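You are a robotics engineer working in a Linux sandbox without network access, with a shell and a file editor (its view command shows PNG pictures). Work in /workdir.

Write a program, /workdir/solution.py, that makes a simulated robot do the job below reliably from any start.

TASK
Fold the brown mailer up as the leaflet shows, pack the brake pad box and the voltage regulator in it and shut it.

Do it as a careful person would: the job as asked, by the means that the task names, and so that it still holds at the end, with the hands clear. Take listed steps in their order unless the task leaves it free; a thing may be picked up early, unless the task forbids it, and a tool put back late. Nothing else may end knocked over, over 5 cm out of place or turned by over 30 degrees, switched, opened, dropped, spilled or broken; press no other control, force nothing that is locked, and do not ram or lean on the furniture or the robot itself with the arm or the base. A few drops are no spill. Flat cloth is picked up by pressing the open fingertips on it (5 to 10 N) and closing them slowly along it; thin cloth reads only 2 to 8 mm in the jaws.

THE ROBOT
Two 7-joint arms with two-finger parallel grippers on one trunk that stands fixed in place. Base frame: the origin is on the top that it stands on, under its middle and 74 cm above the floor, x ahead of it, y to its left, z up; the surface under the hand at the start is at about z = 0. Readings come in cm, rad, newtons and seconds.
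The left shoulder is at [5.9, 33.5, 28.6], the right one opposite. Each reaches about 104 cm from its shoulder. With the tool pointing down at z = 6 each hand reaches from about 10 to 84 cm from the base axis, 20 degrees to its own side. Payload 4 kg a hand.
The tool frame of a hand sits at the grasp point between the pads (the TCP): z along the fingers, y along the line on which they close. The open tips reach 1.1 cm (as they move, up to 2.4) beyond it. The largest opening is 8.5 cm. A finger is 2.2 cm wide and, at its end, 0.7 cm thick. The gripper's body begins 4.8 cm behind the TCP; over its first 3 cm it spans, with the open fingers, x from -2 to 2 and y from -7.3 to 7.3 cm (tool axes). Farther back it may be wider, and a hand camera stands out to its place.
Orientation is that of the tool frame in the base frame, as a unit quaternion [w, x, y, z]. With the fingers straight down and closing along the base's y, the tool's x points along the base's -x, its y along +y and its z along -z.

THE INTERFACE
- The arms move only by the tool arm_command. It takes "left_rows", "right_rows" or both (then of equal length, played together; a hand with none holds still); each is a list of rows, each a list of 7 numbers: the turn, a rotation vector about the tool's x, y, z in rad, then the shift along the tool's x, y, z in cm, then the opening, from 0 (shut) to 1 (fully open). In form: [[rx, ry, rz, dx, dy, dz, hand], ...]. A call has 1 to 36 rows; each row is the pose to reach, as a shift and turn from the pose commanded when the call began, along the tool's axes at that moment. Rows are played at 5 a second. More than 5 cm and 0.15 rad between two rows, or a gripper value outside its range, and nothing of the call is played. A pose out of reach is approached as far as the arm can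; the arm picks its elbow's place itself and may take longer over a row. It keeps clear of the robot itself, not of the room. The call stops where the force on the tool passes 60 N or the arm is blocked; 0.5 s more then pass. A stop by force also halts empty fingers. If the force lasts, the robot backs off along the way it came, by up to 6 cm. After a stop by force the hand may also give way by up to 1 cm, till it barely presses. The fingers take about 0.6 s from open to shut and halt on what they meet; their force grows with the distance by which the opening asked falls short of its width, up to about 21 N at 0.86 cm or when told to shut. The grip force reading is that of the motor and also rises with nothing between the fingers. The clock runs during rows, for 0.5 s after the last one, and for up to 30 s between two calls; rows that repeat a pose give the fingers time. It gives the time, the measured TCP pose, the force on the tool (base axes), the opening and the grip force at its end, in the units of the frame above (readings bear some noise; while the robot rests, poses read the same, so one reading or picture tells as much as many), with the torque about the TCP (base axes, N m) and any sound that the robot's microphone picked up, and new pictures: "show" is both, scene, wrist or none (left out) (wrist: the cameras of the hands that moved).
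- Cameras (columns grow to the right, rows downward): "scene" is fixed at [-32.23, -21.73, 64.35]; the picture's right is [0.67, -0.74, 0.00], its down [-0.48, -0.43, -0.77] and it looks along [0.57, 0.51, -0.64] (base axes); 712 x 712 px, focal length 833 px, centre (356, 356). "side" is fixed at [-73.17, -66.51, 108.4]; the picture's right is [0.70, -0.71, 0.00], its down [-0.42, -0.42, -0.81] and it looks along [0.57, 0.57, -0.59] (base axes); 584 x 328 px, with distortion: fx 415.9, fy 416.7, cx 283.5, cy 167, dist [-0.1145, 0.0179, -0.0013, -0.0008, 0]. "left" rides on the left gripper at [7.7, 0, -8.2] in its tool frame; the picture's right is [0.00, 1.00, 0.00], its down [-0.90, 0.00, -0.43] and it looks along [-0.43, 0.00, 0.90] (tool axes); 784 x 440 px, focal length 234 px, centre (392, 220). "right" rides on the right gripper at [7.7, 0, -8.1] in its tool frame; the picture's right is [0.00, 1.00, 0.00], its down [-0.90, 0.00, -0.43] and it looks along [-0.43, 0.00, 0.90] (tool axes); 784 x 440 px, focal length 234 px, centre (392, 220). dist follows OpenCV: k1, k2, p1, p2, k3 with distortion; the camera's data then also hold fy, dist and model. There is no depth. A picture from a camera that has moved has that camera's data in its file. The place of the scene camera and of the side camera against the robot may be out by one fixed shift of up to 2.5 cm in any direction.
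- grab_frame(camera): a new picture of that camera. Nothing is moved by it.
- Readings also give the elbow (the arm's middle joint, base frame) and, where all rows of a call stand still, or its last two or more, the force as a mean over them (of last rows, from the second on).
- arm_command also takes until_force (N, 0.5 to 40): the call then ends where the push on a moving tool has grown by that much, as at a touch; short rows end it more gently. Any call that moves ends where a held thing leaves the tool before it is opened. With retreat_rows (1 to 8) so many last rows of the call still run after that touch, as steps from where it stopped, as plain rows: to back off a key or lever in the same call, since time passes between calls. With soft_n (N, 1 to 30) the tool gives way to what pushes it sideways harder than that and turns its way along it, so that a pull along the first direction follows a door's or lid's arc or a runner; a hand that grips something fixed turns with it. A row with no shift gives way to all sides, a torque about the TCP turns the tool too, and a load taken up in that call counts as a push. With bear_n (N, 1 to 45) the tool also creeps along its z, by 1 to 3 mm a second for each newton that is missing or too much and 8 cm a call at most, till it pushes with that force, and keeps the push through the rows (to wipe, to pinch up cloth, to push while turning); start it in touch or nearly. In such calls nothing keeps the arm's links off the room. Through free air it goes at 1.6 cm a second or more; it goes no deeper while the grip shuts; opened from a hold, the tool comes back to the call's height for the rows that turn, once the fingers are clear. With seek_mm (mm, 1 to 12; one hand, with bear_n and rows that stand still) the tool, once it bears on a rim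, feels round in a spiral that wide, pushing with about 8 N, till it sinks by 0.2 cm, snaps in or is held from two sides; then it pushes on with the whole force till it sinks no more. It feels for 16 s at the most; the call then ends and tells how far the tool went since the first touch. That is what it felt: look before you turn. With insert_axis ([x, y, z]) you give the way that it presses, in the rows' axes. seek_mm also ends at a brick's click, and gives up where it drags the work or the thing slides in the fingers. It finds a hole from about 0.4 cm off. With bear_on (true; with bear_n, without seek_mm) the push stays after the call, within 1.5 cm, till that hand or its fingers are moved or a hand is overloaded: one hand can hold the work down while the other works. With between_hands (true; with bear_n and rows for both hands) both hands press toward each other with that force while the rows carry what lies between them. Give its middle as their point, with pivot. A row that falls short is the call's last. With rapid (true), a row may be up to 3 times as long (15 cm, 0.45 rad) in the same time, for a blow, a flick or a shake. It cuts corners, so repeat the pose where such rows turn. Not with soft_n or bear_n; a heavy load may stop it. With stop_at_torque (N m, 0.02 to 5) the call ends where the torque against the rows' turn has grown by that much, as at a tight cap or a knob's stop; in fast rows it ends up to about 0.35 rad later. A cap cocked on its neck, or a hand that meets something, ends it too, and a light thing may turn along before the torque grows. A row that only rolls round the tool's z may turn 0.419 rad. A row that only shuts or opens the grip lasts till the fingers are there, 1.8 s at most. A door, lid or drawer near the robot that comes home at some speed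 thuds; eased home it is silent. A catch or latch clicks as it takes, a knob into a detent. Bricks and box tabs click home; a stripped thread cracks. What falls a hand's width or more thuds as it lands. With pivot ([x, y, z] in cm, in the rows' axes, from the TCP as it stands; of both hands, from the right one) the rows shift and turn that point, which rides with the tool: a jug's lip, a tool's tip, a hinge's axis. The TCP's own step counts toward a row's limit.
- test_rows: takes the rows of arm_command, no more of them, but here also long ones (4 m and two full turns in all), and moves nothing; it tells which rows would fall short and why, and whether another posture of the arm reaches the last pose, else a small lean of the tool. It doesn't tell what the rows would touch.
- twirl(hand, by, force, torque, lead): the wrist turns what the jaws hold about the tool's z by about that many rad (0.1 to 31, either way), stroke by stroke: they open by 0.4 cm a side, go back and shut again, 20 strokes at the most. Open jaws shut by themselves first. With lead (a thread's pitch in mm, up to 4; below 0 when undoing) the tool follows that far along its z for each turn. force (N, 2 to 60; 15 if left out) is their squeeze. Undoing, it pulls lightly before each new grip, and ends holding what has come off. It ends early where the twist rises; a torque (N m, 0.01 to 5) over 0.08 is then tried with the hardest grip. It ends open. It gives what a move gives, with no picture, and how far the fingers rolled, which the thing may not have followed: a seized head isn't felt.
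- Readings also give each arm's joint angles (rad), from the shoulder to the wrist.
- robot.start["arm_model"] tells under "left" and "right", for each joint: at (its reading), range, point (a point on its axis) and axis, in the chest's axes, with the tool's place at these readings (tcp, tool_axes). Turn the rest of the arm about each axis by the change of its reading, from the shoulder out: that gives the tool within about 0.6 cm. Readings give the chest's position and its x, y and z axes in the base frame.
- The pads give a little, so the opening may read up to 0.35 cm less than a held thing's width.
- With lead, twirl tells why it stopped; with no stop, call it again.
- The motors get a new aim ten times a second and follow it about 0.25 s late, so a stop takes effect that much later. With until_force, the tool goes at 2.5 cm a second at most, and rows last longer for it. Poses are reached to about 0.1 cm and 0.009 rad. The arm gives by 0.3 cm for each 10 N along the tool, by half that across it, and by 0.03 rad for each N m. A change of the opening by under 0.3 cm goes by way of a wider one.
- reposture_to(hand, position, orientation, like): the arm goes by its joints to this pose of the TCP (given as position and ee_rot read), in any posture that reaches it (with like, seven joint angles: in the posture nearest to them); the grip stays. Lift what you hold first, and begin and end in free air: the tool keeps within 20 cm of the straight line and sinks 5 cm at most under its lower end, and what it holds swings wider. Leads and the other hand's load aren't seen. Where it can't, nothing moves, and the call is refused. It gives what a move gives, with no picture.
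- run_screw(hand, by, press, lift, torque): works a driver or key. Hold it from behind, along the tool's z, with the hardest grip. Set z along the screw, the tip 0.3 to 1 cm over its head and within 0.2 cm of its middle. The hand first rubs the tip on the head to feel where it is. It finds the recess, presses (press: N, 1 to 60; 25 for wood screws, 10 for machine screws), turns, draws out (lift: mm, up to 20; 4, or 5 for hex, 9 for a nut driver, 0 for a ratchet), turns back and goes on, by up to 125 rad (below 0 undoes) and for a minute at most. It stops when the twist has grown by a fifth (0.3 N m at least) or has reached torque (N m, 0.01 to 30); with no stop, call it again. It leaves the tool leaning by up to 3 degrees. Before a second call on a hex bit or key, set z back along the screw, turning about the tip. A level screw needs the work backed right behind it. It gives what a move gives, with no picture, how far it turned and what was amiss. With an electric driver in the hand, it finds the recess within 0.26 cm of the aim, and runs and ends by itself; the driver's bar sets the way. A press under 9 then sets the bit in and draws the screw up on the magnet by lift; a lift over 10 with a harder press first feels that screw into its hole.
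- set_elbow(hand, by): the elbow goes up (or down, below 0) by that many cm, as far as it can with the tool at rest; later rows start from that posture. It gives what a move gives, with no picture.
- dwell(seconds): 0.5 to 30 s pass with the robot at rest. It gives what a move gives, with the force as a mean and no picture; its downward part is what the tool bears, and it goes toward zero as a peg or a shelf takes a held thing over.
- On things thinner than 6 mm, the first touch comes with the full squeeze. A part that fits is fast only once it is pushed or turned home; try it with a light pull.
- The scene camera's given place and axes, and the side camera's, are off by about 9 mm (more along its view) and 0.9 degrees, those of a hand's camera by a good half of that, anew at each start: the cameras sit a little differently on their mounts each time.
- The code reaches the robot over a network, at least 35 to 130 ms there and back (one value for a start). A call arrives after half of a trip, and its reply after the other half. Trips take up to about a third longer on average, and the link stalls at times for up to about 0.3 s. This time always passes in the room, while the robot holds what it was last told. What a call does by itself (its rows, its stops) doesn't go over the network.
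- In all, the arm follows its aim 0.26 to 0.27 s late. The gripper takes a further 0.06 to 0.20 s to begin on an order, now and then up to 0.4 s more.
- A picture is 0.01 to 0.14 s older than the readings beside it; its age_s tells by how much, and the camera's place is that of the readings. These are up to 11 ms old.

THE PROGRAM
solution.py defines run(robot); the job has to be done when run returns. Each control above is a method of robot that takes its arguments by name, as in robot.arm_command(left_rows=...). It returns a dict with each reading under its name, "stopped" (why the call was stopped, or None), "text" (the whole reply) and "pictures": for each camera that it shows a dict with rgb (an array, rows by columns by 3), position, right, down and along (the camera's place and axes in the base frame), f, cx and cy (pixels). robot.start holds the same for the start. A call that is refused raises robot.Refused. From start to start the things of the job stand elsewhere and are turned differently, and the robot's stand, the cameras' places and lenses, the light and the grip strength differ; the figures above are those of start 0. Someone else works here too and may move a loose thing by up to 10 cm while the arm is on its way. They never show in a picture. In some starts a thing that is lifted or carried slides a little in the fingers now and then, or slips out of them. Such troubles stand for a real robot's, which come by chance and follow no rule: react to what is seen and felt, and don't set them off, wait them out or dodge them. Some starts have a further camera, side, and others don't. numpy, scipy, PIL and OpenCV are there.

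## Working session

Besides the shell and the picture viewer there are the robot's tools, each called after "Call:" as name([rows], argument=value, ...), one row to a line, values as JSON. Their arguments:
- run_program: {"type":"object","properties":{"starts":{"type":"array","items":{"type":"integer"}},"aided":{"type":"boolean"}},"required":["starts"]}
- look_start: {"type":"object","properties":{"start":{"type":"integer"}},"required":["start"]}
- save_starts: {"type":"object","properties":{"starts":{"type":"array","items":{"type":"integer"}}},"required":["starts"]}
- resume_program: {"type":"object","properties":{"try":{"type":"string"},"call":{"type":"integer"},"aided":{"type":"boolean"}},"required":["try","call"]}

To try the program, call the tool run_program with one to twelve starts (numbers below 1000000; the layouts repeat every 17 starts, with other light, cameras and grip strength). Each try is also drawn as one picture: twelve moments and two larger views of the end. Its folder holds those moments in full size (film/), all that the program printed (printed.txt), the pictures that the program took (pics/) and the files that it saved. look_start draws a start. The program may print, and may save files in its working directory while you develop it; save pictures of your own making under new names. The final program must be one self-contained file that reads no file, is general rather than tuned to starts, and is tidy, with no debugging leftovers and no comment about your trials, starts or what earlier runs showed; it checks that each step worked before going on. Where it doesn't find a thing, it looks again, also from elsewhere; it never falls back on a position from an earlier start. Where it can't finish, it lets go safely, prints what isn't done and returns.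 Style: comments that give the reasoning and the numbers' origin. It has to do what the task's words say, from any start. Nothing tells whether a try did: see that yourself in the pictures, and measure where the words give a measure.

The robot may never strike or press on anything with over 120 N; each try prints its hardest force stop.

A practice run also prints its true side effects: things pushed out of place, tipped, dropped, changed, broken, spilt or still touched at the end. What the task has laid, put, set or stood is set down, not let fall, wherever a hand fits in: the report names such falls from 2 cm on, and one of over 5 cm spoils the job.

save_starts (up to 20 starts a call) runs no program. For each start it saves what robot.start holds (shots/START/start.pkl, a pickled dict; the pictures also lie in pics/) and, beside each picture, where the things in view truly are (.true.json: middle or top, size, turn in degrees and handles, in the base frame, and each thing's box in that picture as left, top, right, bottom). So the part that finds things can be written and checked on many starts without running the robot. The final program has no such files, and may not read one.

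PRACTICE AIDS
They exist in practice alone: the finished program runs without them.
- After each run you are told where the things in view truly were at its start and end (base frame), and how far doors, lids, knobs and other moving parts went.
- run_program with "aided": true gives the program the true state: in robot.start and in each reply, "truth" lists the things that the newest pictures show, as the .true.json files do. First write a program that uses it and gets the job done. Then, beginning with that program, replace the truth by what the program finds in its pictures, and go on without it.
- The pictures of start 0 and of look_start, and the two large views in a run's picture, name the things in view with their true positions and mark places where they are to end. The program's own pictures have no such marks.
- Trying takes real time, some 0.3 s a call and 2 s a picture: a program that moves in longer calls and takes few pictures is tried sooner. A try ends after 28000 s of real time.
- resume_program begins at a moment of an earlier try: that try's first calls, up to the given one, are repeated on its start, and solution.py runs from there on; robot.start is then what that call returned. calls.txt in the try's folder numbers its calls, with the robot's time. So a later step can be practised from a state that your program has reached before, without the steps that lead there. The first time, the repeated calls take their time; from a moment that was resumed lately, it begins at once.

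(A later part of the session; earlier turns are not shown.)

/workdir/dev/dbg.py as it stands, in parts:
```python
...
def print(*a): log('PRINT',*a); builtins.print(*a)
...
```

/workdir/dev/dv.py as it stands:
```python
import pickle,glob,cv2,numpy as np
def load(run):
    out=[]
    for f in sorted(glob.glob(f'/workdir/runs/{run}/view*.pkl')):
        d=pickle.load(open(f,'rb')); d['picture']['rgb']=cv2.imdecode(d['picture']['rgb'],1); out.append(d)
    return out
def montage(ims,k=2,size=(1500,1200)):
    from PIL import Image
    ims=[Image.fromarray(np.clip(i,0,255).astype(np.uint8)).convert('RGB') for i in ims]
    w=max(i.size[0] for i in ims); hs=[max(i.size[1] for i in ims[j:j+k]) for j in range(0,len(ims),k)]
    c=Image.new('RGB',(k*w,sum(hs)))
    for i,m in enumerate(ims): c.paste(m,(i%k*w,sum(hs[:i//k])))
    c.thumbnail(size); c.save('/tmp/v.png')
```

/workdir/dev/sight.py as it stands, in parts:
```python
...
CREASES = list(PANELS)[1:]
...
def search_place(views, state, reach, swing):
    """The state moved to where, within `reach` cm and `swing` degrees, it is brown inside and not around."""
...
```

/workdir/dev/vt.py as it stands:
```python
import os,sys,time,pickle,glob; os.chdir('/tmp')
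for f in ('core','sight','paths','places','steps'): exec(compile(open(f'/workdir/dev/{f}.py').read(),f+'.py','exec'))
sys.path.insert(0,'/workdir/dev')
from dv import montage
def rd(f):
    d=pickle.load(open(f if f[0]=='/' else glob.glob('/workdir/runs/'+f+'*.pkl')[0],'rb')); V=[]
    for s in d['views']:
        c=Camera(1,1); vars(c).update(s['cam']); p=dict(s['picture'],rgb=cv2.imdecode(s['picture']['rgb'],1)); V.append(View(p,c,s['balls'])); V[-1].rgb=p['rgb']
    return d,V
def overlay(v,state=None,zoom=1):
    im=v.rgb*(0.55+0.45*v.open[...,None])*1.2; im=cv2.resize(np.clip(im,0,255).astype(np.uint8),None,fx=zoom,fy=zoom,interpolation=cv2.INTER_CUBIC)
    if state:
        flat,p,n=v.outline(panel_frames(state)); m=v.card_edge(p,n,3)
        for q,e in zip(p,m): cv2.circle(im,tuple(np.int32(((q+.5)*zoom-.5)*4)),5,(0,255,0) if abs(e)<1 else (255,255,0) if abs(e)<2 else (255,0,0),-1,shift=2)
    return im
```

Call:
run_program(starts=[2,19,22,24], aided=true)

```text
start 2: the program ran to its end; ended at 375 s after 139 calls; force stops 0; side effects: ign red lead a was pushed out of place; picture: runs/056_start2/film.png
truly, at the start (base frame, cm): brown mailer middle [16.2, 53.8, 0.2], turned -85.0 degrees; brake pad box middle [30.5, 28.6, 0.9], turned 98.0 degrees; brown mailer inside top [16.6, 53.8, 0.3], turned -85.0 degrees; voltage regulator middle [29.0, 73.3, 0.9], turned 155.0 degrees; blue plug middle [23.2, 4.9, 0.7], turned -90.0 degrees; blue plug middle [23.2, 10.1, 0.7], turned -90.0 degrees; wiring chart middle [42.4, -22.0, 13.3], turned -90.0 degrees; red plug middle [23.2, 13.4, 0.7], turned -90.0 degrees; brown mailer left inner wall middle [14.6, 72.6, 0.2], turned to -0.0 degrees (shut 90.0, open 0.0); brown mailer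 left wall top middle [14.9, 69.2, 0.2], turned to -0.0 degrees (shut 90.0, open 0.0); red plug middle [23.2, 18.6, 0.7], turned -90.0 degrees; brown mailer left front ear middle [7.2, 63.8, 0.2], turned to -0.0 degrees (shut 90.0, open 0.0); brown mailer left outer wall middle [15.2, 65.7, 0.2], turned to -0.0 degrees (shut 90.0, open 0.0); blue lead middle [11.5, 7.5, 0.3]; brown mailer left back ear middle [23.4, 65.2, 0.2], turned to 0.0 degrees (shut 90.0, open 0.0); red lead middle [11.4, 16.0, 0.3]
truly, at the end (base frame, cm): brown mailer middle [19.8, 33.1, 0.2], turned -69.0 degrees; brake pad box middle [30.5, 2.5, 0.9], turned -156.0 degrees; brown mailer inside top [20.1, 33.2, 0.3], turned -69.0 degrees; voltage regulator middle [38.9, 71.2, 0.9], turned 155.0 degrees; brown mailer left lid wing middle [26.5, 46.4, 9.7], turned to 0.2 degrees (shut 90.0, open 0.0); blue plug middle [23.2, 4.9, 0.7], turned -90.0 degrees; brown mailer right lid wing middle [33.8, 27.8, 9.7], turned to -1.4 degrees (shut 90.0, open 0.0); blue plug middle [23.1, 9.0, 0.7], turned -98.0 degrees; brown mailer tuck flap middle [33.9, 38.6, 16.4], turned to 1.5 degrees (shut 90.0, open 0.0); red plug middle [22.7, 10.5, 0.7], turned -101.0 degrees; brown mailer right inner wall middle [26.6, 15.5, 0.2], turned to 0.0 degrees (shut 90.0, open 0.0); red plug middle [21.4, 12.5, 0.7], turned -124.0 degrees; brown mailer right wall top middle [25.4, 18.7, 0.2], turned to 0.0 degrees (shut 90.0, open 0.0); brown mailer right back ear middle [30.0, 25.5, 2.7], turned to -1.4 degrees (shut 90.0, open 0.0); brown mailer right outer wall middle [24.1, 21.9, 0.2], turned to -0.0 degrees (shut 90.0, open 0.0); brown mailer lid middle [30.2, 37.1, 9.7], turned to 0.9 degrees (shut 90.0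, open 0.0)
truly, parts that move: brown mailer left inner wall turns from 90 (shut) to 0 (open) degrees: -0 at the start, -0 to -0 on the way, -0 at the end; brown mailer left wall top turns from 90 (shut) to 0 (open) degrees: -0 at the start, -0 to -0 on the way, -0 at the end; brown mailer left front ear turns from 90 (shut) to 0 (open) degrees: -0 at the start, -0 to 0.3 on the way, 0.3 at the end; brown mailer left outer wall turns from 90 (shut) to 0 (open) degrees: -0 at the start, -0 to 0.2 on the way, 0 at the end; brown mailer left back ear turns from 90 (shut) to 0 (open) degrees: 0 at the start, 0 to 0.3 on the way, 0.3 at the end; brown mailer right lid wing turns from 90 (shut) to 0 (open) degrees: 0 at the start, -1.5 to 0.2 on the way, -1.4 at the end; brown mailer lid turns from 90 (shut) to 0 (open) degrees: -0 at the start, -0 to 10.1 on the way, 0.9 at the end; brown mailer right back ear turns from 90 (shut) to 0 (open) degrees: 0 at the start, -1.9 to 0.2 on the way, -1.4 at the end
Trying to fold up the back wall: the right arm does not reach its pose
Trying to fold up the back wall: the right arm does not reach its pose
Not done: fold up the back wall; fold up the front wall; fold in the right front ear; fold in the right back ear; fold in the left front ear; fold in the left back ear; roll over the left side wall; roll over the right side wall; pack the brake pad box; pack the voltage regulator; shut the lid

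start 19: the program ran to its end; ended at 338 s after 137 calls; force stops 0; side effects: ign red lead a was pushed out of place; picture: runs/056_start19/film.png
truly, at the start (base frame, cm): brown mailer middle [16.2, 53.8, 0.2], turned -85.0 degrees; brake pad box middle [30.5, 28.6, 0.9], turned 98.0 degrees; brown mailer inside top [16.6, 53.8, 0.3], turned -85.0 degrees; voltage regulator middle [29.0, 73.3, 0.9], turned 155.0 degrees; blue plug middle [23.2, 4.9, 0.7], turned -90.0 degrees; blue plug middle [23.2, 10.1, 0.7], turned -90.0 degrees; red plug middle [23.2, 13.4, 0.7], turned -90.0 degrees; wiring chart middle [42.4, -22.0, 13.3], turned -90.0 degrees; red plug middle [23.2, 18.6, 0.7], turned -90.0 degrees; brown mailer left inner wall middle [14.6, 72.6, 0.2], turned to -0.0 degrees (shut 90.0, open 0.0); brown mailer left wall top middle [14.9, 69.2, 0.2], turned to -0.0 degrees (shut 90.0, open 0.0); brown mailer left front ear middle [7.2, 63.8, 0.2], turned to -0.0 degrees (shut 90.0, open 0.0); brown mailer left outer wall middle [15.2, 65.7, 0.2], turned to -0.0 degrees (shut 90.0, open 0.0); blue lead middle [11.5, 7.5, 0.3]; brown mailer left back ear middle [23.4, 65.2, 0.2], turned to 0.0 degrees (shut 90.0, open 0.0); red lead middle [11.4, 16.0, 0.3]
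truly, at the end (base frame, cm): brown mailer middle [19.9, 35.8, 0.2], turned -79.0 degrees; brake pad box middle [31.4, 4.5, 0.9], turned -174.0 degrees; brown mailer inside top [20.3, 35.9, 0.3], turned -79.0 degrees; voltage regulator middle [39.1, 71.3, 0.9], turned 155.0 degrees; brown mailer right lid wing middle [32.9, 28.1, 9.6], turned to -0.2 degrees (shut 90.0, open 0.0); blue plug middle [23.2, 4.9, 0.7], turned -90.0 degrees; brown mailer left lid wing middle [29.0, 47.8, 9.6], turned to 0.3 degrees (shut 90.0, open 0.0); blue plug middle [23.1, 9.3, 0.7], turned -96.0 degrees; red plug middle [22.7, 10.8, 0.7], turned -99.0 degrees; red plug middle [21.9, 12.5, 0.7], turned -114.0 degrees; brown mailer tuck flap middle [35.0, 38.7, 16.2], turned to 1.4 degrees (shut 90.0, open 0.0); brown mailer right inner wall middle [23.5, 17.3, 0.2], turned to -0.0 degrees (shut 90.0, open 0.0); brown mailer right wall top middle [22.8, 20.6, 0.2], turned to -0.0 degrees (shut 90.0, open 0.0); brown mailer right back ear middle [28.6, 26.5, 2.6], turned to -1.4 degrees (shut 90.0, open 0.0); brown mailer right outer wall middle [22.2, 24.0, 0.2], turned to 0.0 degrees (shut 90.0, open 0.0); blue lead middle [11.5, 7.5, 0.3]
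truly, parts that move: brown mailer left inner wall turns from 90 (shut) to 0 (open) degrees: -0 at the start, -0 to -0 on the way, -0 at the end; brown mailer left wall top turns from 90 (shut) to 0 (open) degrees: -0 at the start, -0 to -0 on the way, -0 at the end; brown mailer left front ear turns from 90 (shut) to 0 (open) degrees: -0 at the start, -0 to 0.1 on the way, 0.1 at the end; brown mailer left outer wall turns from 90 (shut) to 0 (open) degrees: -0 at the start, -0 to 0.1 on the way, 0.1 at the end; brown mailer left back ear turns from 90 (shut) to 0 (open) degrees: 0 at the start, 0 to 0.2 on the way, 0.2 at the end; brown mailer right lid wing turns from 90 (shut) to 0 (open) degrees: 0 at the start, -0.2 to 0.2 on the way, -0.2 at the end; brown mailer lid turns from 90 (shut) to 0 (open) degrees: -0 at the start, -0 to 10.1 on the way, 0.9 at the end; brown mailer right back ear turns from 90 (shut) to 0 (open) degrees: 0 at the start, -1.5 to 0.2 on the way, -1.4 at the end
Trying to fold up the back wall: the right arm does not reach its pose
Trying to fold up the back wall: the right arm does not reach its pose
Not done: fold up the back wall; fold up the front wall; fold in the right front ear; fold in the right back ear; fold in the left front ear; fold in the left back ear; roll over the left side wall; roll over the right side wall; pack the brake pad box; pack the voltage regulator; shut the lid

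start 22: the program ran to its end; ended at 86 s after 40 calls; force stops 0; side effects: none; picture: runs/056_start22/film.png
truly, at the start (base frame, cm): brown mailer middle [5.5, 18.0, 0.2], turned -87.0 degrees; brake pad box middle [22.5, -6.2, 0.9], turned 5.0 degrees; brown mailer inside top [5.9, 18.0, 0.3], turned -87.0 degrees; voltage regulator middle [23.1, 37.2, 0.9], turned -102.0 degrees; mailer leaflet middle [51.0, 17.9, 13.3], turned -86.0 degrees; brown mailer right lid wing middle [22.4, 8.8, 0.2], turned to 0.0 degrees (shut 90.0, open 0.0); brown mailer tuck flap middle [29.7, 19.1, 0.2], turned to -0.0 degrees (shut 90.0, open 0.0); red plug middle [23.2, -11.4, 0.7], turned -90.0 degrees; brown mailer lid middle [22.0, 18.8, 0.2], turned to -0.0 degrees (shut 90.0, open 0.0); brown mailer right back ear middle [14.2, 7.6, 0.2], turned to 0.0 degrees (shut 90.0, open 0.0); red plug middle [23.2, -16.6, 0.7], turned -90.0 degrees; blue plug middle [23.2, -19.9, 0.7], turned -90.0 degrees; brown mailer back wall middle [13.9, 18.4, 0.2], turned to -0.0 degrees (shut 90.0, open 0.0); brown mailer left lid wing middle [21.5, 28.7, 0.2], turned to 0.0 degrees (shut 90.0, open 0.0); brown mailer right wall top middle [6.3, 2.5, 0.2], turned to -0.0 degrees (shut 90.0, open 0.0); brown mailer right outer wall middle [6.1, 6.0, 0.2], turned to -0.0 degrees (shut 90.0, open 0.0)
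truly, at the end (base frame, cm): brown mailer middle [5.5, 18.0, 0.2], turned -87.0 degrees; brake pad box middle [22.5, -6.2, 0.9], turned 5.0 degrees; brown mailer inside top [5.9, 18.0, 0.3], turned -87.0 degrees; voltage regulator middle [23.1, 37.2, 0.9], turned -102.0 degrees; red plug middle [23.2, -11.4, 0.7], turned -90.0 degrees; red plug middle [23.2, -16.6, 0.7], turned -90.0 degrees; blue plug middle [23.2, -19.9, 0.7], turned -90.0 degrees; blue plug middle [23.2, -25.1, 0.7], turned -90.0 degrees; brown mailer right lid wing middle [22.4, 8.8, 0.2], turned to 0.0 degrees (shut 90.0, open 0.0); red lead middle [11.4, -14.0, 0.3]; brown mailer left lid wing middle [21.5, 28.7, 0.2], turned to 0.0 degrees (shut 90.0, open 0.0); blue lead middle [11.5, -22.5, 0.3]; mailer leaflet middle [51.0, 17.9, 13.3], turned -86.0 degrees; brown mailer right back ear middle [14.2, 7.6, 0.2], turned to 0.0 degrees (shut 90.0, open 0.0); brown mailer right inner wall middle [6.4, -0.9, 0.2], turned to -0.0 degrees (shut 90.0, open 0.0); brown mailer left back ear middle [13.2, 29.1, 0.2], turned to 0.0 degrees (shut 90.0, open 0.0)
truly, parts that move: brown mailer right lid wing turns from 90 (shut) to 0 (open) degrees: 0 at the start, 0 to 0 on the way, 0 at the end; brown mailer tuck flap turns from 90 (shut) to 0 (open) degrees: -0 at the start, -0 to -0 on the way, -0 at the end; brown mailer lid turns from 90 (shut) to 0 (open) degrees: -0 at the start, -0 to -0 on the way, -0 at the end; brown mailer right back ear turns from 90 (shut) to 0 (open) degrees: 0 at the start, 0 to 0 on the way, 0 at the end; brown mailer back wall turns from 90 (shut) to 0 (open) degrees: -0 at the start, -0 to -0 on the way, -0 at the end; brown mailer left lid wing turns from 90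 (shut) to 0 (open) degrees: 0 at the start, 0 to 0 on the way, 0 at the end; brown mailer right wall top turns from 90 (shut) to 0 (open) degrees: -0 at the start, -0 to -0 on the way, -0 at the end; brown mailer right outer wall turns from 90 (shut) to 0 (open) degrees: -0 at the start, -0 to -0 on the way, -0 at the end
Trying to look at the table: the flat mailer is not to be seen
Trying to look at the table: the flat mailer is not to be seen
Not done: look at the table; set the brake pad box aside; set the voltage regulator aside; fold up the back wall; fold up the front wall; fold in the right front ear; fold in the right back ear; fold in the left front ear; fold in the left back ear; roll over the left side wall; roll over the right side wall; pack the brake pad box; pack the voltage regulator; shut the lid

start 24: the program ran to its end; ended at 1151 s after 427 calls; force stops 0; side effects: none; picture: runs/056_start24/film.png
truly, at the start (base frame, cm): brown mailer middle [9.0, 14.6, 0.2], turned -91.0 degrees; brake pad box middle [27.0, -3.2, 0.9], turned -22.0 degrees; brown mailer inside top [9.4, 14.6, 0.3], turned -91.0 degrees; voltage regulator middle [26.6, 44.3, 0.9], turned 151.0 degrees; mailer leaflet middle [50.0, 21.8, 13.3], turned -89.0 degrees; brown mailer tuck flap middle [33.2, 14.2, 0.2], turned to -0.0 degrees (shut 90.0, open 0.0); brown mailer right lid wing middle [25.3, 4.3, 0.2], turned to 0.0 degrees (shut 90.0, open 0.0); brown mailer lid middle [25.5, 14.3, 0.2], turned to -0.0 degrees (shut 90.0, open 0.0); red plug middle [23.2, -11.4, 0.7], turned -90.0 degrees; brown mailer right back ear middle [17.0, 3.7, 0.2], turned to 0.0 degrees (shut 90.0, open 0.0); brown mailer back wall middle [17.3, 14.5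, 0.2], turned to -0.0 degrees (shut 90.0, open 0.0); brown mailer left lid wing middle [25.6, 24.3, 0.2], turned to 0.0 degrees (shut 90.0, open 0.0); red plug middle [23.2, -16.6, 0.7], turned -90.0 degrees; blue plug middle [23.2, -19.9, 0.7], turned -90.0 degrees; brown mailer right outer wall middle [8.8, 2.6, 0.2], turned to -0.0 degrees (shut 90.0, open 0.0); brown mailer right wall top middle [8.7, -0.9, 0.2], turned to -0.0 degrees (shut 90.0, open 0.0)
truly, at the end (base frame, cm): brown mailer middle [25.1, 19.0, 0.2], turned -89.0 degrees; brake pad box middle [25.1, 22.5, 1.2], turned 1.0 degrees; brown mailer inside top [25.5, 19.0, 0.3], turned -89.0 degrees; voltage regulator middle [26.0, 15.4, 1.2], turned 2.0 degrees; red plug middle [23.2, -11.4, 0.7], turned -90.0 degrees; red plug middle [23.2, -16.6, 0.7], turned -90.0 degrees; brown mailer right wall top middle [25.2, 10.4, 6.5], turned to 85.5 degrees (shut 90.0, open 0.0); blue plug middle [23.2, -19.9, 0.7], turned -90.0 degrees; brown mailer left wall top middle [25.0, 27.5, 6.4], turned to 91.6 degrees (shut 90.0, open 0.0); brown mailer right back ear middle [28.0, 10.5, 3.1], turned to 89.5 degrees (shut 90.0, open 0.0); brown mailer right outer wall middle [25.2, 10.1, 3.3], turned to 89.6 degrees (shut 90.0, open 0.0); blue plug middle [23.2, -25.1, 0.7], turned -90.0 degrees; brown mailer right inner wall middle [25.2, 10.8, 3.4], turned to 93.9 degrees (shut 90.0, open 0.0); brown mailer left back ear middle [27.8, 27.5, 3.1], turned to 89.5 degrees (shut 90.0, open 0.0); brown mailer right lid wing middle [25.3, 11.7, 4.0], turned to 101.3 degrees (shut 90.0, open 0.0); brown mailer left outer wall middle [25.0, 27.8, 3.3], turned to 89.6 degrees (shut 90.0, open 0.0)
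truly, parts that move: brown mailer tuck flap turns from 90 (shut) to 0 (open) degrees: -0 at the start, -27.5 to 110.6 on the way, 88.1 at the end; brown mailer right lid wing turns from 90 (shut) to 0 (open) degrees: 0 at the start, -0.1 to 172 on the way, 101.3 at the end; brown mailer lid turns from 90 (shut) to 0 (open) degrees: -0 at the start, -46.7 to 91.5 on the way, 91.4 at the end; brown mailer right back ear turns from 90 (shut) to 0 (open) degrees: 0 at the start, -61.5 to 172 on the way, 89.5 at the end; brown mailer back wall turns from 90 (shut) to 0 (open) degrees: -0 at the start, -0.1 to 159 on the way, 91.2 at the end; brown mailer left lid wing turns from 90 (shut) to 0 (open) degrees: 0 at the start, 0 to 172 on the way, 94 at the end; brown mailer right outer wall turns from 90 (shut) to 0 (open) degrees: -0 at the start, -0 to 90.7 on the way, 89.6 at the end; brown mailer right wall top turns from 90 (shut) to 0 (open) degrees: -0 at the start, -0 to 93 on the way, 85.5 at the end
Trying to look at the table: the flat mailer is not to be seen
The mailer is folded, packed and shut.
```

```bash
cd /workdir/dev; ./L; ls ../runs/056_start22/*.pkl ../runs/056_start24/survey*; ./VL 056_start22/survey00
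```

```text
== 056_start19
 steps 0 21 39 52 | worst looks [(0.1, '71'), (2.96, '109'), (5.79, '122')] [(0.53, '122'), (0.8, '109'), (0.81, '80')]
 126 park:319 R [31.3 6.9 19.3] err[-1.71 -0.13 -12.67] rot0.04 w0.02 right hand out of reach, approached as far as the arm can: row 3 (row 3: joint 6, 7 at its end (1 is at the shoulder); short by 1.2 cm and 0.0 rad)
 127 park:324 R [31.5 6.7 20.4] err[-1.52 -0.26 -11.64] rot0.04 w0.02 right hand out of reach, approached as far as the arm can: row 1 (row 1: joint 6, 7 at its end (1 is at the shoulder); short by 2.2 cm and 0.017 rad)
PRINT Trying to fold up the back wall: the right arm does not reach its pose
 130 let_go:1379 R [31.5 6.6 22.5] err[-0.03 -0.11 -4.89] w0.02 right hand out of reach, approached as far as the arm can: row 5 (row 5: joint 6, 7 at its end (1 is at the shoulder); short by 0.8 cm and 0.0 rad)
 131 park:319 R [31.6 6.3 23.9] err[-1.45 -0.66 -8.09] w0.02 right hand out of reach, approached as far as the arm can: row 2 (row 2: joint 6, 7 at its end (1 is at the shoulder); short by 2.8 cm and 0.0 rad)
 132 park:324 R [31.7 6.2 24.8] err[-1.29 -0.75 -7.22] w0.02 right hand out of reach, approached as far as the arm can: row 1 (row 1: joint 6, 7 at its end (1 is at the shoulder); short by 1.9 cm and 0.0 rad)
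 133 park:319 R [31.9 6.3 25.6] err[-1.1 -0.73 -6.39] w2.07 right hand out of reach, approached as far as the arm can: row 2 (row 2: joint 6, 7 at its end (1 is at the shoulder); short by 1.0 cm and 0.0 rad)
 134 park:324 R [32.2 6.1 26.6] err[-0.85 -0.93 -5.42] w8.47 right hand out of reach, approached as far as the arm can: row 1 (row 1: joint 6, 7 at its end (1 is at the shoulder); short by 2.3 cm and 0.0 rad)
PRINT Trying to fold up the back wall: the right arm does not reach its pose
 135 park:319 R [32.2 6.1 27.4] err[-0.75 -0.9 -4.6 ] w8.47 right hand out of reach, approached as far as the arm can: row 2 (row 2: joint 6, 7 at its end (1 is at the shoulder); short by 2.0 cm and 0.0 rad)
 136 park:324 R [32.3 6 27.8] err[-0.7 -0.98 -4.16] w8.47 right hand out of reach, approached as far as the arm can: row 1 (row 1: joint 6, 7 at its end (1 is at the shoulder); short by 2.0 cm and 0.0 rad)
PRINT Not done: fold up the back wall; fold up the front wall; fold in the right front ear; fold in the right back ear; fold in the left front ear; fold in the left back ear; roll over the left side wall; roll over the right side 
== 056_start2
 steps 0 21 39 52 | worst looks [(0.11, '81'), (3.07, '111'), (5.53, '124')] [(0.42, '124'), (0.66, '81'), (0.7, '111')]
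 128 park:319 R [32 6 20.6] err[-1.01 0.02 -11.42] w0.01 right hand out of reach, approached as far as the arm can: row 4 (row 4: joint 6, 7 at its end (1 is at the shoulder); short by 3.6 cm and 0.0 rad) | box 29.7 34.1 -0 L=5
 129 park:324 R [32.2 5.8 22.4] err[-0.81 -0.2 -9.64] rot0.03 w0.01 right hand out of reach, approached as far as the arm can: row 1 (row 1: joint 6, 7 at its end (1 is at the shoulder); short by 1.9 cm and 0.0 rad)
PRINT Trying to fold up the back wall: the right arm does not reach its pose
 132 let_go:1379 R [32.2 5.5 24.5] err[-0.08 -0.32 -4.9 ] w0.01 right hand out of reach, approached as far as the arm can: row 5 (row 5: joint 6, 7 at its end (1 is at the shoulder); short by 0.8 cm and 0.0 rad)
 133 park:319 R [32.3 5.4 25.2] err[-0.67 -0.59 -6.77] w0.01 right hand out of reach, approached as far as the arm can: row 2 (row 2: joint 6, 7 at its end (1 is at the shoulder); short by 2.8 cm and 0.0 rad)
 134 park:324 R [32.5 5.3 26.4] err[-0.53 -0.71 -5.65] w0.01 right hand out of reach, approached as far as the arm can: row 1 (row 1: joint 6, 7 at its end (1 is at the shoulder); short by 2.5 cm and 0.0 rad)
 135 park:319 R [32.5 5.3 27 ] err[-0.51 -0.74 -4.97] w2.07 right hand out of reach, approached as far as the arm can: row 2 (row 2: joint 6, 7 at its end (1 is at the shoulder); short by 0.8 cm and 0.0 rad)
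 136 park:324 R [32.6 5.2 27.7] err[-0.41 -0.85 -4.29] w8.48 right hand out of reach, approached as far as the arm can: row 1 (row 1: joint 6, 7 at its end (1 is at the shoulder); short by 1.8 cm and 0.0 rad)
PRINT Trying to fold up the back wall: the right arm does not reach its pose
 137 park:319 R [32.6 5.2 28.2] err[-0.4 -0.84 -3.76] w8.48 right hand out of reach, approached as far as the arm can: row 2 (row 2: joint 6, 7 at its end (1 is at the shoulder); short by 1.7 cm and 0.0 rad)
 138 park:324 R [32.6 5.2 28.6] err[-0.42 -0.84 -3.37] w8.48 right hand out of reach, approached as far as the arm can: row 1 (row 1: joint 6, 7 at its end (1 is at the shoulder); short by 3.4 cm and 0.0 rad)
PRINT Not done: fold up the back wall; fold up the front wall; fold in the right front ear; fold in the right back ear; fold in the left front ear; fold in the left back ear; roll over the left side wall; roll over the right side 
== 056_start22
 steps 0 | worst looks [] []
PRINT Trying to look at the table: the flat mailer is not to be seen
PRINT Trying to look at the table: the flat mailer is not to be seen
PRINT Not done: look at the table; set the brake pad box aside; set the voltage regulator aside; fold up the back wall; fold up the front wall; fold in the right front ear; fold in the right back ear; fold in the left front ear; f
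== 056_start24
 steps 0 40 50 62 132 165 200 212 235 247 274 311 347 366 | worst looks [(0.3, '381'), (0.31, '110'), (0.33, '399')] [(0.48, '164'), (0.5, '241'), (0.52, '229')]
PRINT Trying to look at the table: the flat mailer is not to be seen
PRINT The mailer is folded, packed and shut.
../runs/056_start22/step0000.pkl
../runs/056_start22/survey0021.pkl
../runs/056_start22/survey0040.pkl
../runs/056_start24/survey0021.pkl
../runs/056_start24/survey0040.pkl
```

View /tmp/v.png

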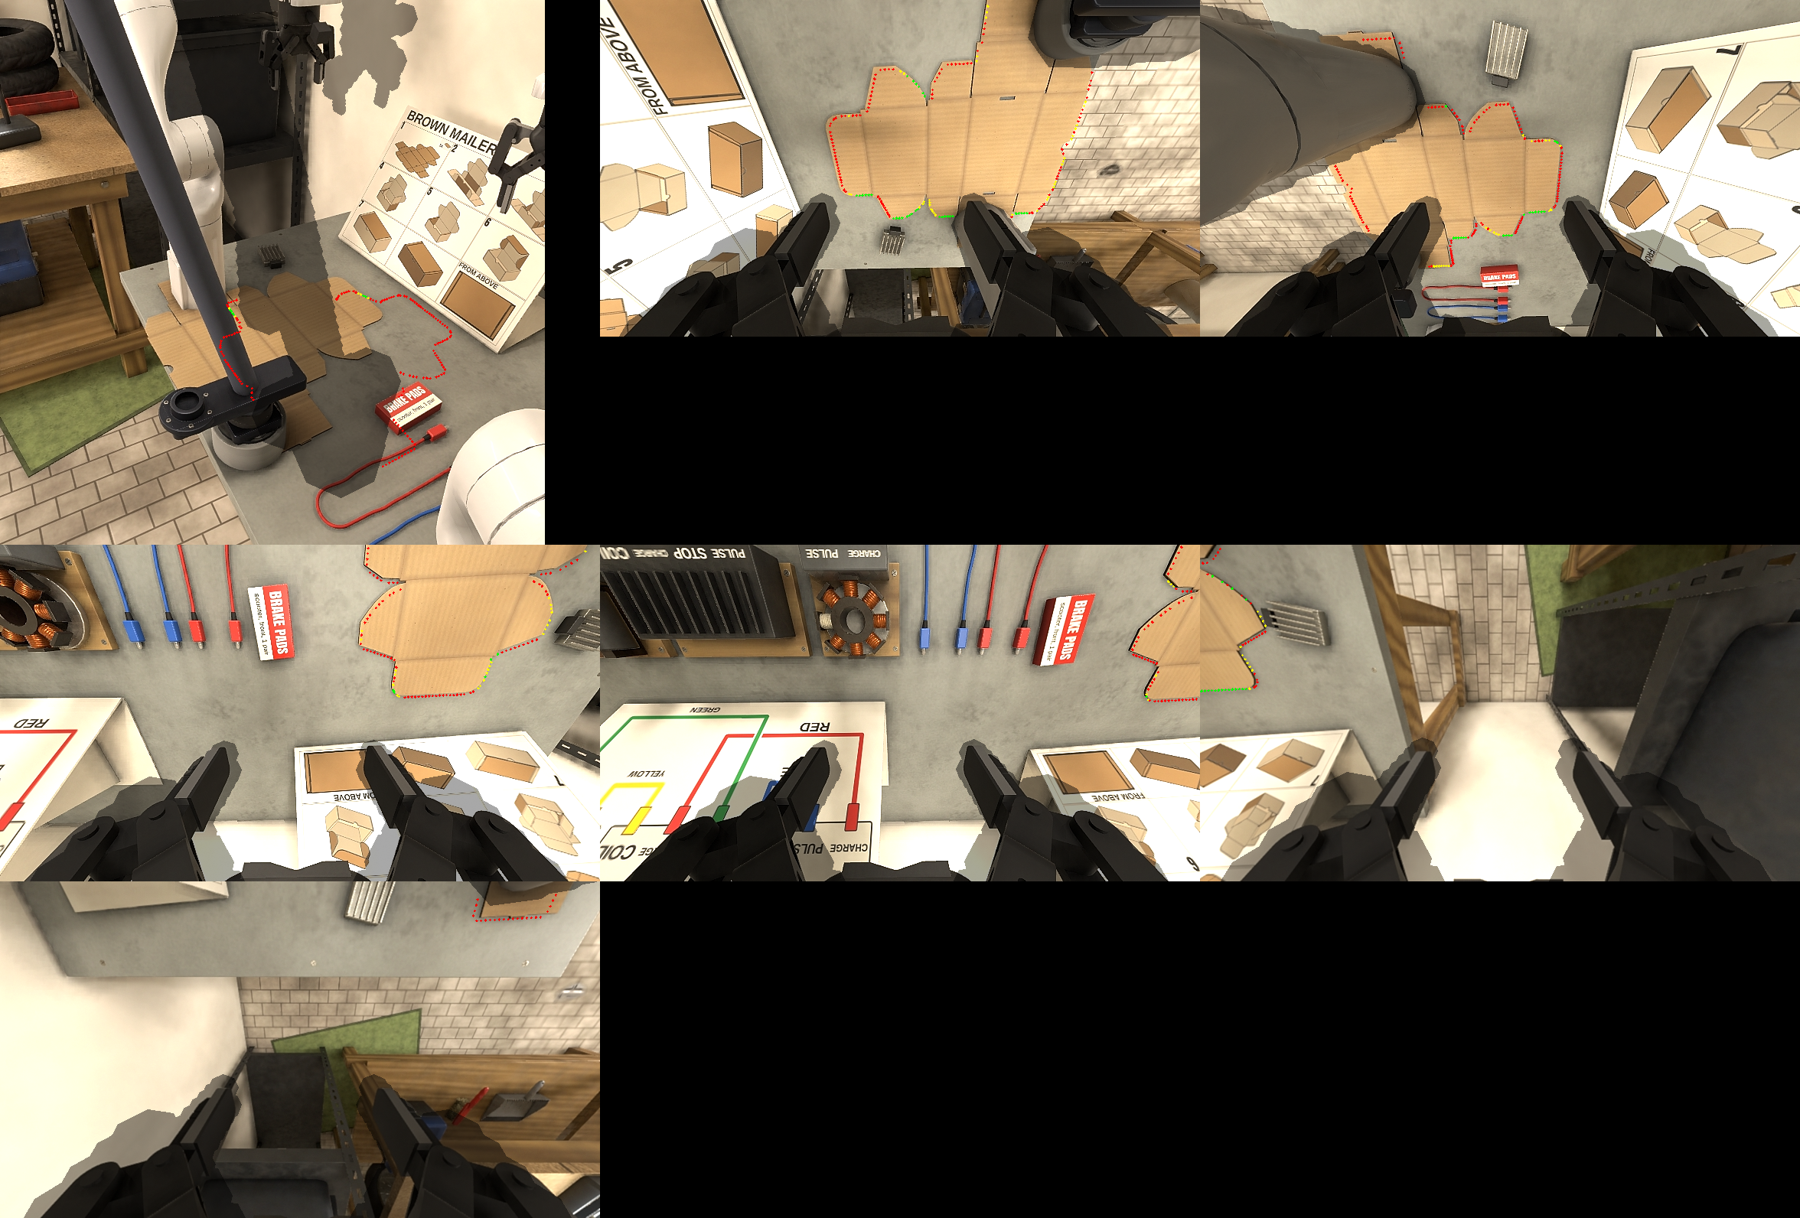

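```bash
cd /workdir/dev && cat > t12.py <<'E'
exec(open('/workdir/dev/vt.py').read())
ims=[]
for f in sorted(sum([glob.glob(f'/workdir/runs/{r}/survey*.pkl') for r in sys.argv[1:]],[])):
    d,V=rd(f); v=V[0]; v.camera.error=np.zeros(6); t=d['truth']
    s=search_place([v],dict(dict.fromkeys(CREASES,0.),x=18,y=30,yaw=0),36,60)
    print(f[14:],[round(float(s[k])) for k in('x','y','yaw')],[round(float(t[k])) for k in('x','y','yaw')],v.camera.table.round())
    ims+=[overlay(v,s),np.uint8(np.dstack([v.card*v.open*255,v.card*255,v.open*100]))]
montage(ims[:6],2,(1200,1500))
E
python3 t12.py 056_start22 056_start24
```

```text
056_start22/survey0021.pkl [-18, 42, -36] [6, 18, 3] [132. 121. 103.]
056_start22/survey0040.pkl [-18, 40, -36] [6, 18, 3] [132. 121. 103.]
056_start24/survey0021.pkl [-12, 44, 44] [9, 15, -1] [240. 238. 230.]
056_start24/survey0040.pkl [8, 16, -4] [9, 15, -1] [240. 238. 230.]
```

View /tmp/v.png

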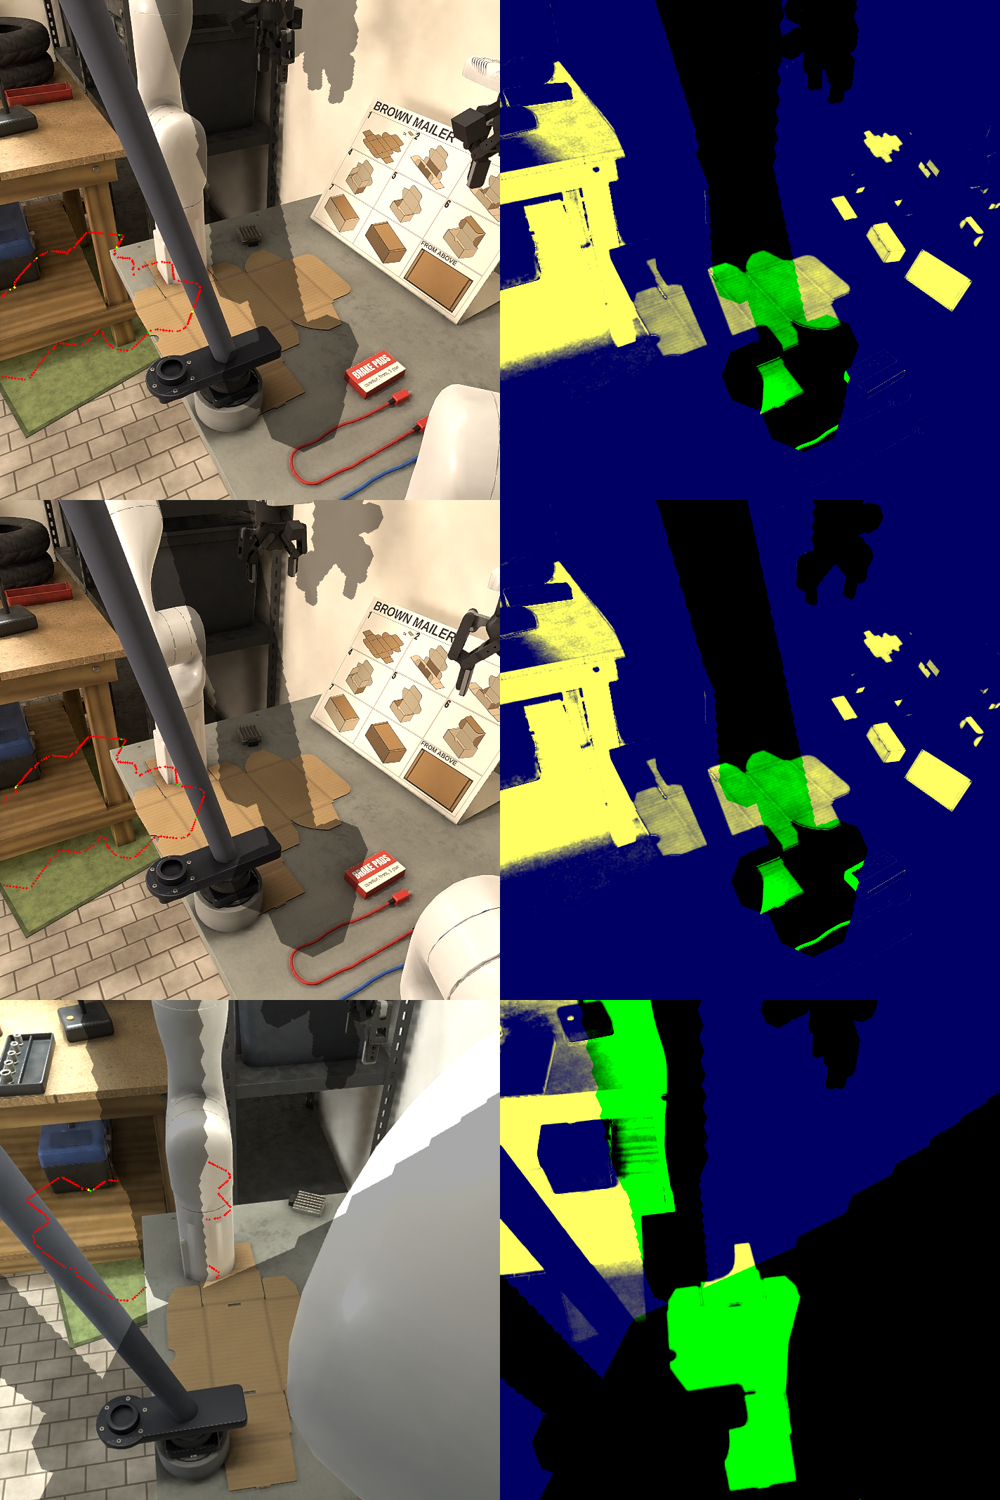

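```bash
cd /workdir/dev && ./L s19 78:127 | cut -c1-200; ./VL 056_start19/look0109 056_start19/look0122
```

```text
== 056_start19
 80 LOOK q[0.81] 12.7 52.7 3 ERR 0.03 -0.06 -0.08
 82 catch_edge:1430 L [38.6 53.8 3 ] w5.05
 83 catch_edge:1431 L [38.6 53.8 2.4] err[0.06 0 0.59] w5.05 touch
 84 catch_edge:1434 L [37.5 53.8 2.4] err[1.02 0.04 -0.01] F[2 -0 2] w5.14 touch
 85 catch_edge:1437 L [37.5 53.8 2.4] err[0.23 -0 0 ] F[5 1 1] w5.15
 86 catch_edge:1437 L [37.4 53.8 2.3] err[0.4 0.03 -0.01] F[7 1 0] w5.23
 87 catch_edge:1437 L [37.4 53.8 2.3] err[0.47 0.07 -0.01] F[8 2 -0] w5.23 | box 12.6 52.8 3
 88 lift_edge:1448 L [36.1 53.7 5.4] w5.02 | box 12.6 52.8 4
 89 catch_edge:1430 L [38.6 53.8 2.8] w5.02
 90 catch_edge:1431 L [38.6 53.8 2.4] err[0.02 0.01 0.58] w5.02 touch
 91 catch_edge:1434 L [38 53.8 2.4] err[1.53 0.11 0.1 ] F[-0 1 4] w5.09 touch
 92 catch_edge:1437 L [38 53.8 2.4] err[0.25 0.04 0.11] F[1 -1 4] w5.14
 93 catch_edge:1437 L [37.6 53.8 2.4] err[0.28 0 0.09] F[2 0 3] w5.14
 94 catch_edge:1437 L [37.4 53.8 2.4] err[0.47 0.02 0.08] F[6 -0 0] w5.17
 95 catch_edge:1437 L [37.4 53.8 2.4] err[0.6 0.03 0.1 ] F[7 1 0] w5.19
 96 catch_edge:1437 L [37.3 53.8 2.4] err[0.63 0.12 0.08] F[8 1 1] w5.19
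 97 lift_edge:1448 L [36.4 53.8 5.3] err[0.58 0.13 0.04] F[7 1 0] w5.19 | box 12.5 52.8 4 T=31
 98 lift_edge:1452 L [38.3 53.8 2.7] w5.04 | T=10
 99 raise_flap:1467 L [38.1 54.2 2.6] w5.04
 100 raise_flap:1468 L [36 54 4.8] err[0.57 0.04 0.1 ] F[8 -1 2] w5.18 | T=36
 101 catch_tuck:1480 L [33.4 53.9 5.9] err[0.41 0.06 0.04] F[5 0 2] w5.14 | T=72
 102 catch_tuck:1482 L [35.7 54 5 ] err[0.21 0.04 0.06] F[2 0 1] w0.32 | T=70
 103 lift:299 R [25.3 49 1.8] err[-0.19 -0.08 -1.95] F[0 3 6] w8.50 | box 12.4 52.7 4
 104 lift:299 R [25.4 48.6 3 ] err[-0.16 -0.43 -2.7 ] w8.50 | box 12.3 52.9 4
 105 catch_tuck:1485 R [21.6 35.5 4 ] err[0.01 -0.02 0.24] w8.50
 106 catch_tuck:1486 L [34.2 59.2 5 ] F[0 1 2] w0.32 | box 20.3 40.5 55
 109 LOOK q[0.8] 20.4 40.5 54 ERR 0.04 0.01 17.77
 110 bear:1347 R [20.9 35.5 2.4] err[-0.05 -0.03 0.24] w8.50 | box 20.4 40.5 55
 111 bear:1349 R [21.1 35.7 1.6] err[0.1 0.14 -0.45] F[-1 -8 19] w8.50
 112 back_wall:1526 L [25.8 47.6 20.8] err[0.24 0.02 -0.01] F[3 -1 -0] w0.30 | box 20.4 40.7 55 B=68 L=10 T=22
 113 lift:299 R [21 36 1.6] err[-0.07 0.29 -0.91] F[-0 0 13] w8.50
 114 lift:299 R [20.9 35.6 1.6] err[-0.15 -0.05 -1.73] F[0 1 4] w8.50 | box 20.2 40.5 55
 115 lift:299 R [20.9 35.5 2.2] err[-0.12 -0.17 -2.05] w8.50 | box 19.0 38.8 55 tilt 3 F=2 B=57 L=7 T=32
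 116 back_wall:1531 R [20.9 35.6 2.1] err[-0.02 0.09 0.2 ] F[-0 -1 4] w8.50 | box 19.0 38.9 55 tilt 4
 117 back_wall:1533 L [41 34.4 21 ] F[-3 -1 -5] w0.31 R [27.7 31 2.6] err[0.25 0.03 0.52] F[2 0 5] w8.50 | box 29.7 35.1 -0 tilt 7 F=6 B=52 T=39
 118 bear:1347 R [27.6 31 2.6] err[0.19 0.04 0.33] F[1 -0 4] w8.50 | L=5
 119 bear:1349 R [28 31.2 1.9] err[0.57 0.16 -0.2 ] rot0.03 F[2 -2 17] w8.50 | box 30.0 35.2 -0 tilt 3 F=3 B=59 T=36
 122 LOOK q[0.53, 0.53] 29.9 35.0 -1 B=59 ERR -0.08 -0.19 -34.73
 123 back_wall:1539 L [28.8 34.9 20.5] err[0.23 -0.14 0.18] F[3 -6 -1] w0.32 | box 30.0 35.3 -0 F=0 B=107 T=-18
 124 lift:299 R [27.5 30.9 2.1] err[-0.51 -0.25 -1.84] rot0.03 w8.50 | box 29.7 35.5 -1
 125 back_wall:1546 R [31.2 7.1 10 ] err[0.08 0.27 -0.1 ] rot0.03 w0.02
 126 park:319 R [31.3 6.9 19.3] err[-1.71 -0.13 -12.67] rot0.04 w0.02 right hand out of reach, approached as far as the arm can: row 3 (row 3: joint 6, 7 at its end (1 is at the shoulder); short by 1.
 127 park:324 R [31.5 6.7 20.4] err[-1.52 -0.26 -11.64] rot0.04 w0.02 right hand out of reach, approached as far as the arm can: row 1 (row 1: joint 6, 7 at its end (1 is at the shoulder); short by 2.
PRINT Trying to fold up the back wall: the right arm does not reach its pose
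```

View /tmp/v.png

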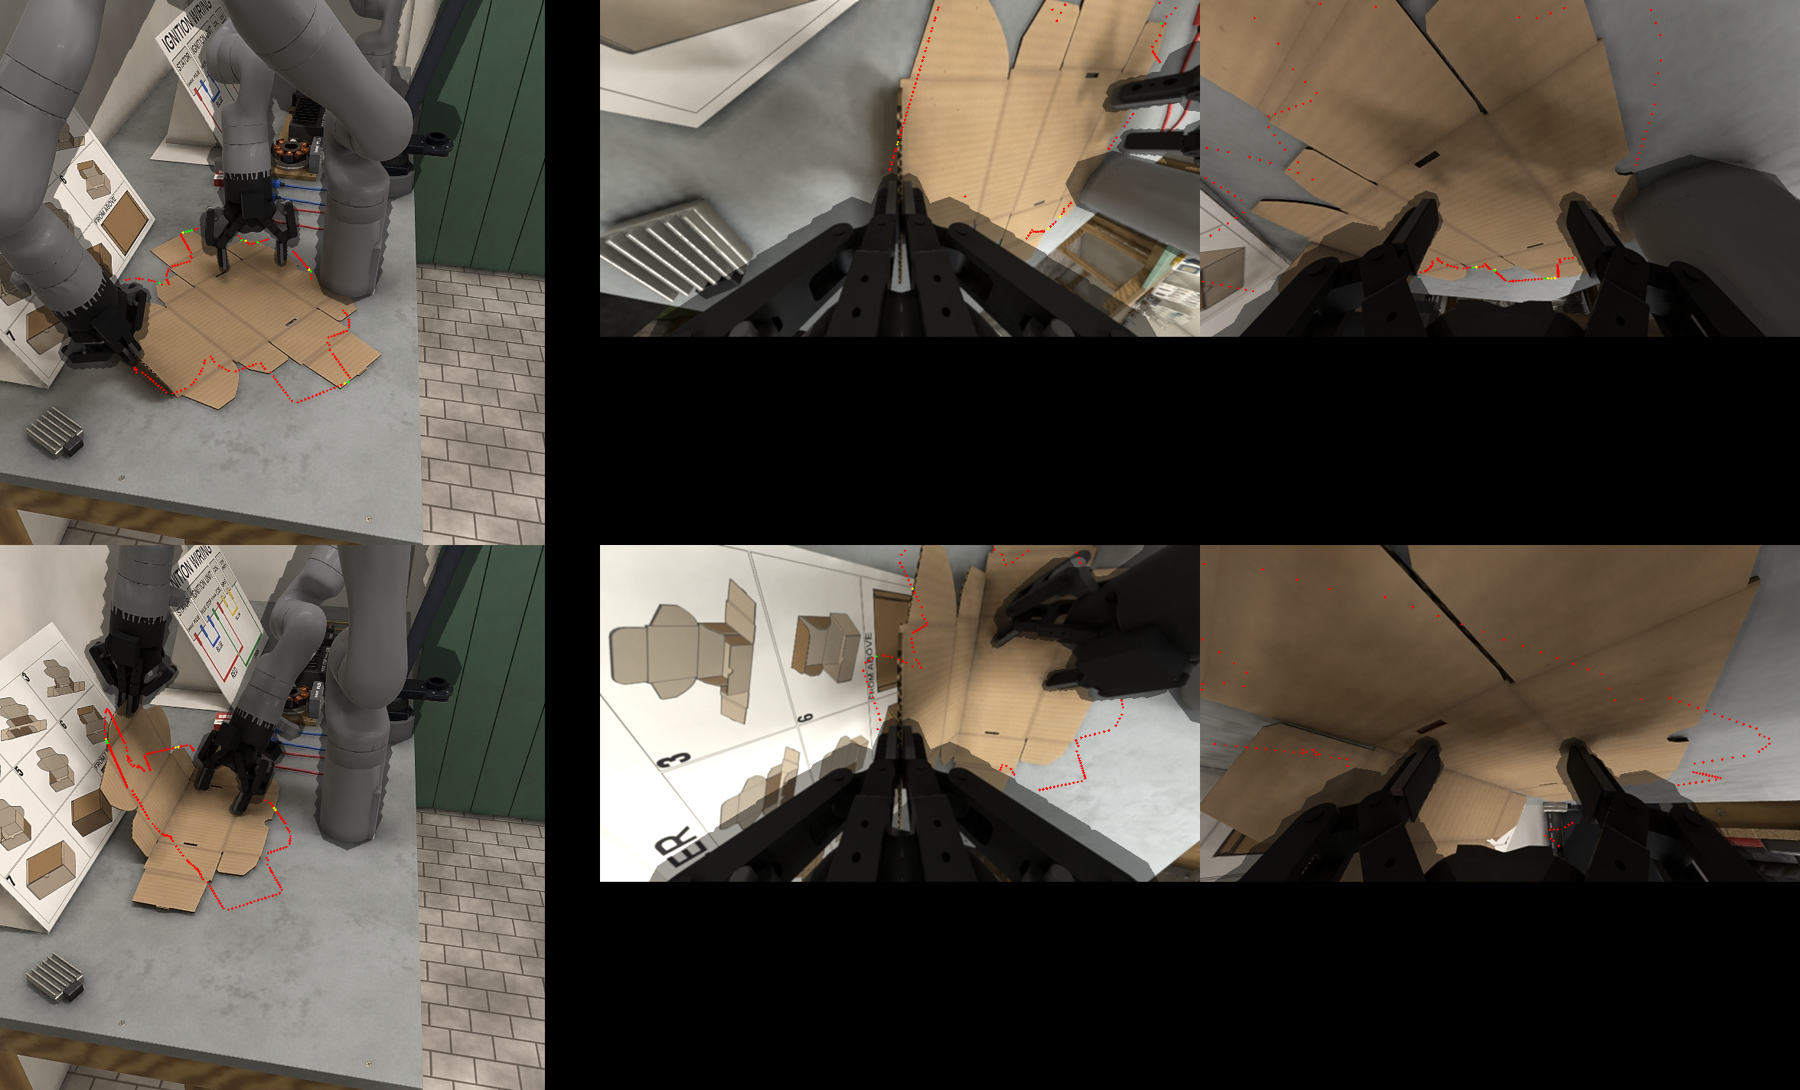

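```bash
cd /workdir/runs/056_start19 && ls | head -50 | tr '\n' ' '; sed -n '68,72p;104,106p;124,127p' calls.txt | cut -c1-400; grep -n ROOM log.txt; grep -h SURVEY log.txt; python3 - <<'E'
import pickle,numpy as np
s=pickle.load(open('/workdir/shots/2/start.pkl','rb')); print(np.round(s['arm_model']['right']['range'],2))
E
```

```text
calls.txt film film.png item0027.pkl item0031.pkl item0044.pkl log.txt look0057.pkl look0066.pkl look0071.pkl look0080.pkl look0109.pkl look0122.pkl pics printed.txt solution.py step0000.pkl step0021.pkl step0039.pkl step0052.pkl survey0021.pkl 68 217.8 s arm_command
69 217.9 s grab_frame
70 218.1 s grab_frame
71 218.3 s grab_frame
72 219.3 s arm_command
104 279.6 s arm_command
105 281.3 s arm_command
106 286.5 s arm_command
124 316.6 s arm_command
125 321.5 s arm_command
126 322.8 s arm_command
127 323.6 s arm_command
4:ROOM right views_from:1095 0.09
11:ROOM left views_from:1095 -2.07
48:ROOM right approach:1335 -0.95
  SURVEY 0.86 (16.2 53.8 5) [0.04, 0.03, -0.13] stands (43.8 41.9 -1) (33.0 -21.0 0) places (21.0 40.5 55) (31.3 34.5 0) (36.3 29.5 0) (32.3 34.5 -10) (34.3 34.5 10) (22.5 30.0 -10) (26.5 36.0 -10) 1 (30.0 31.1 279)>(31.3 4.5 5)r (29.8 73.0 155)>(39.8 71.0 155)l
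[[-3.05  3.05]
 [-2.2   2.2 ]
 [-3.05  3.05]
 [ 0.03  2.53]
 [-3.05  3.05]
 [-2.04  2.04]
 [-3.05  3.05]]
```

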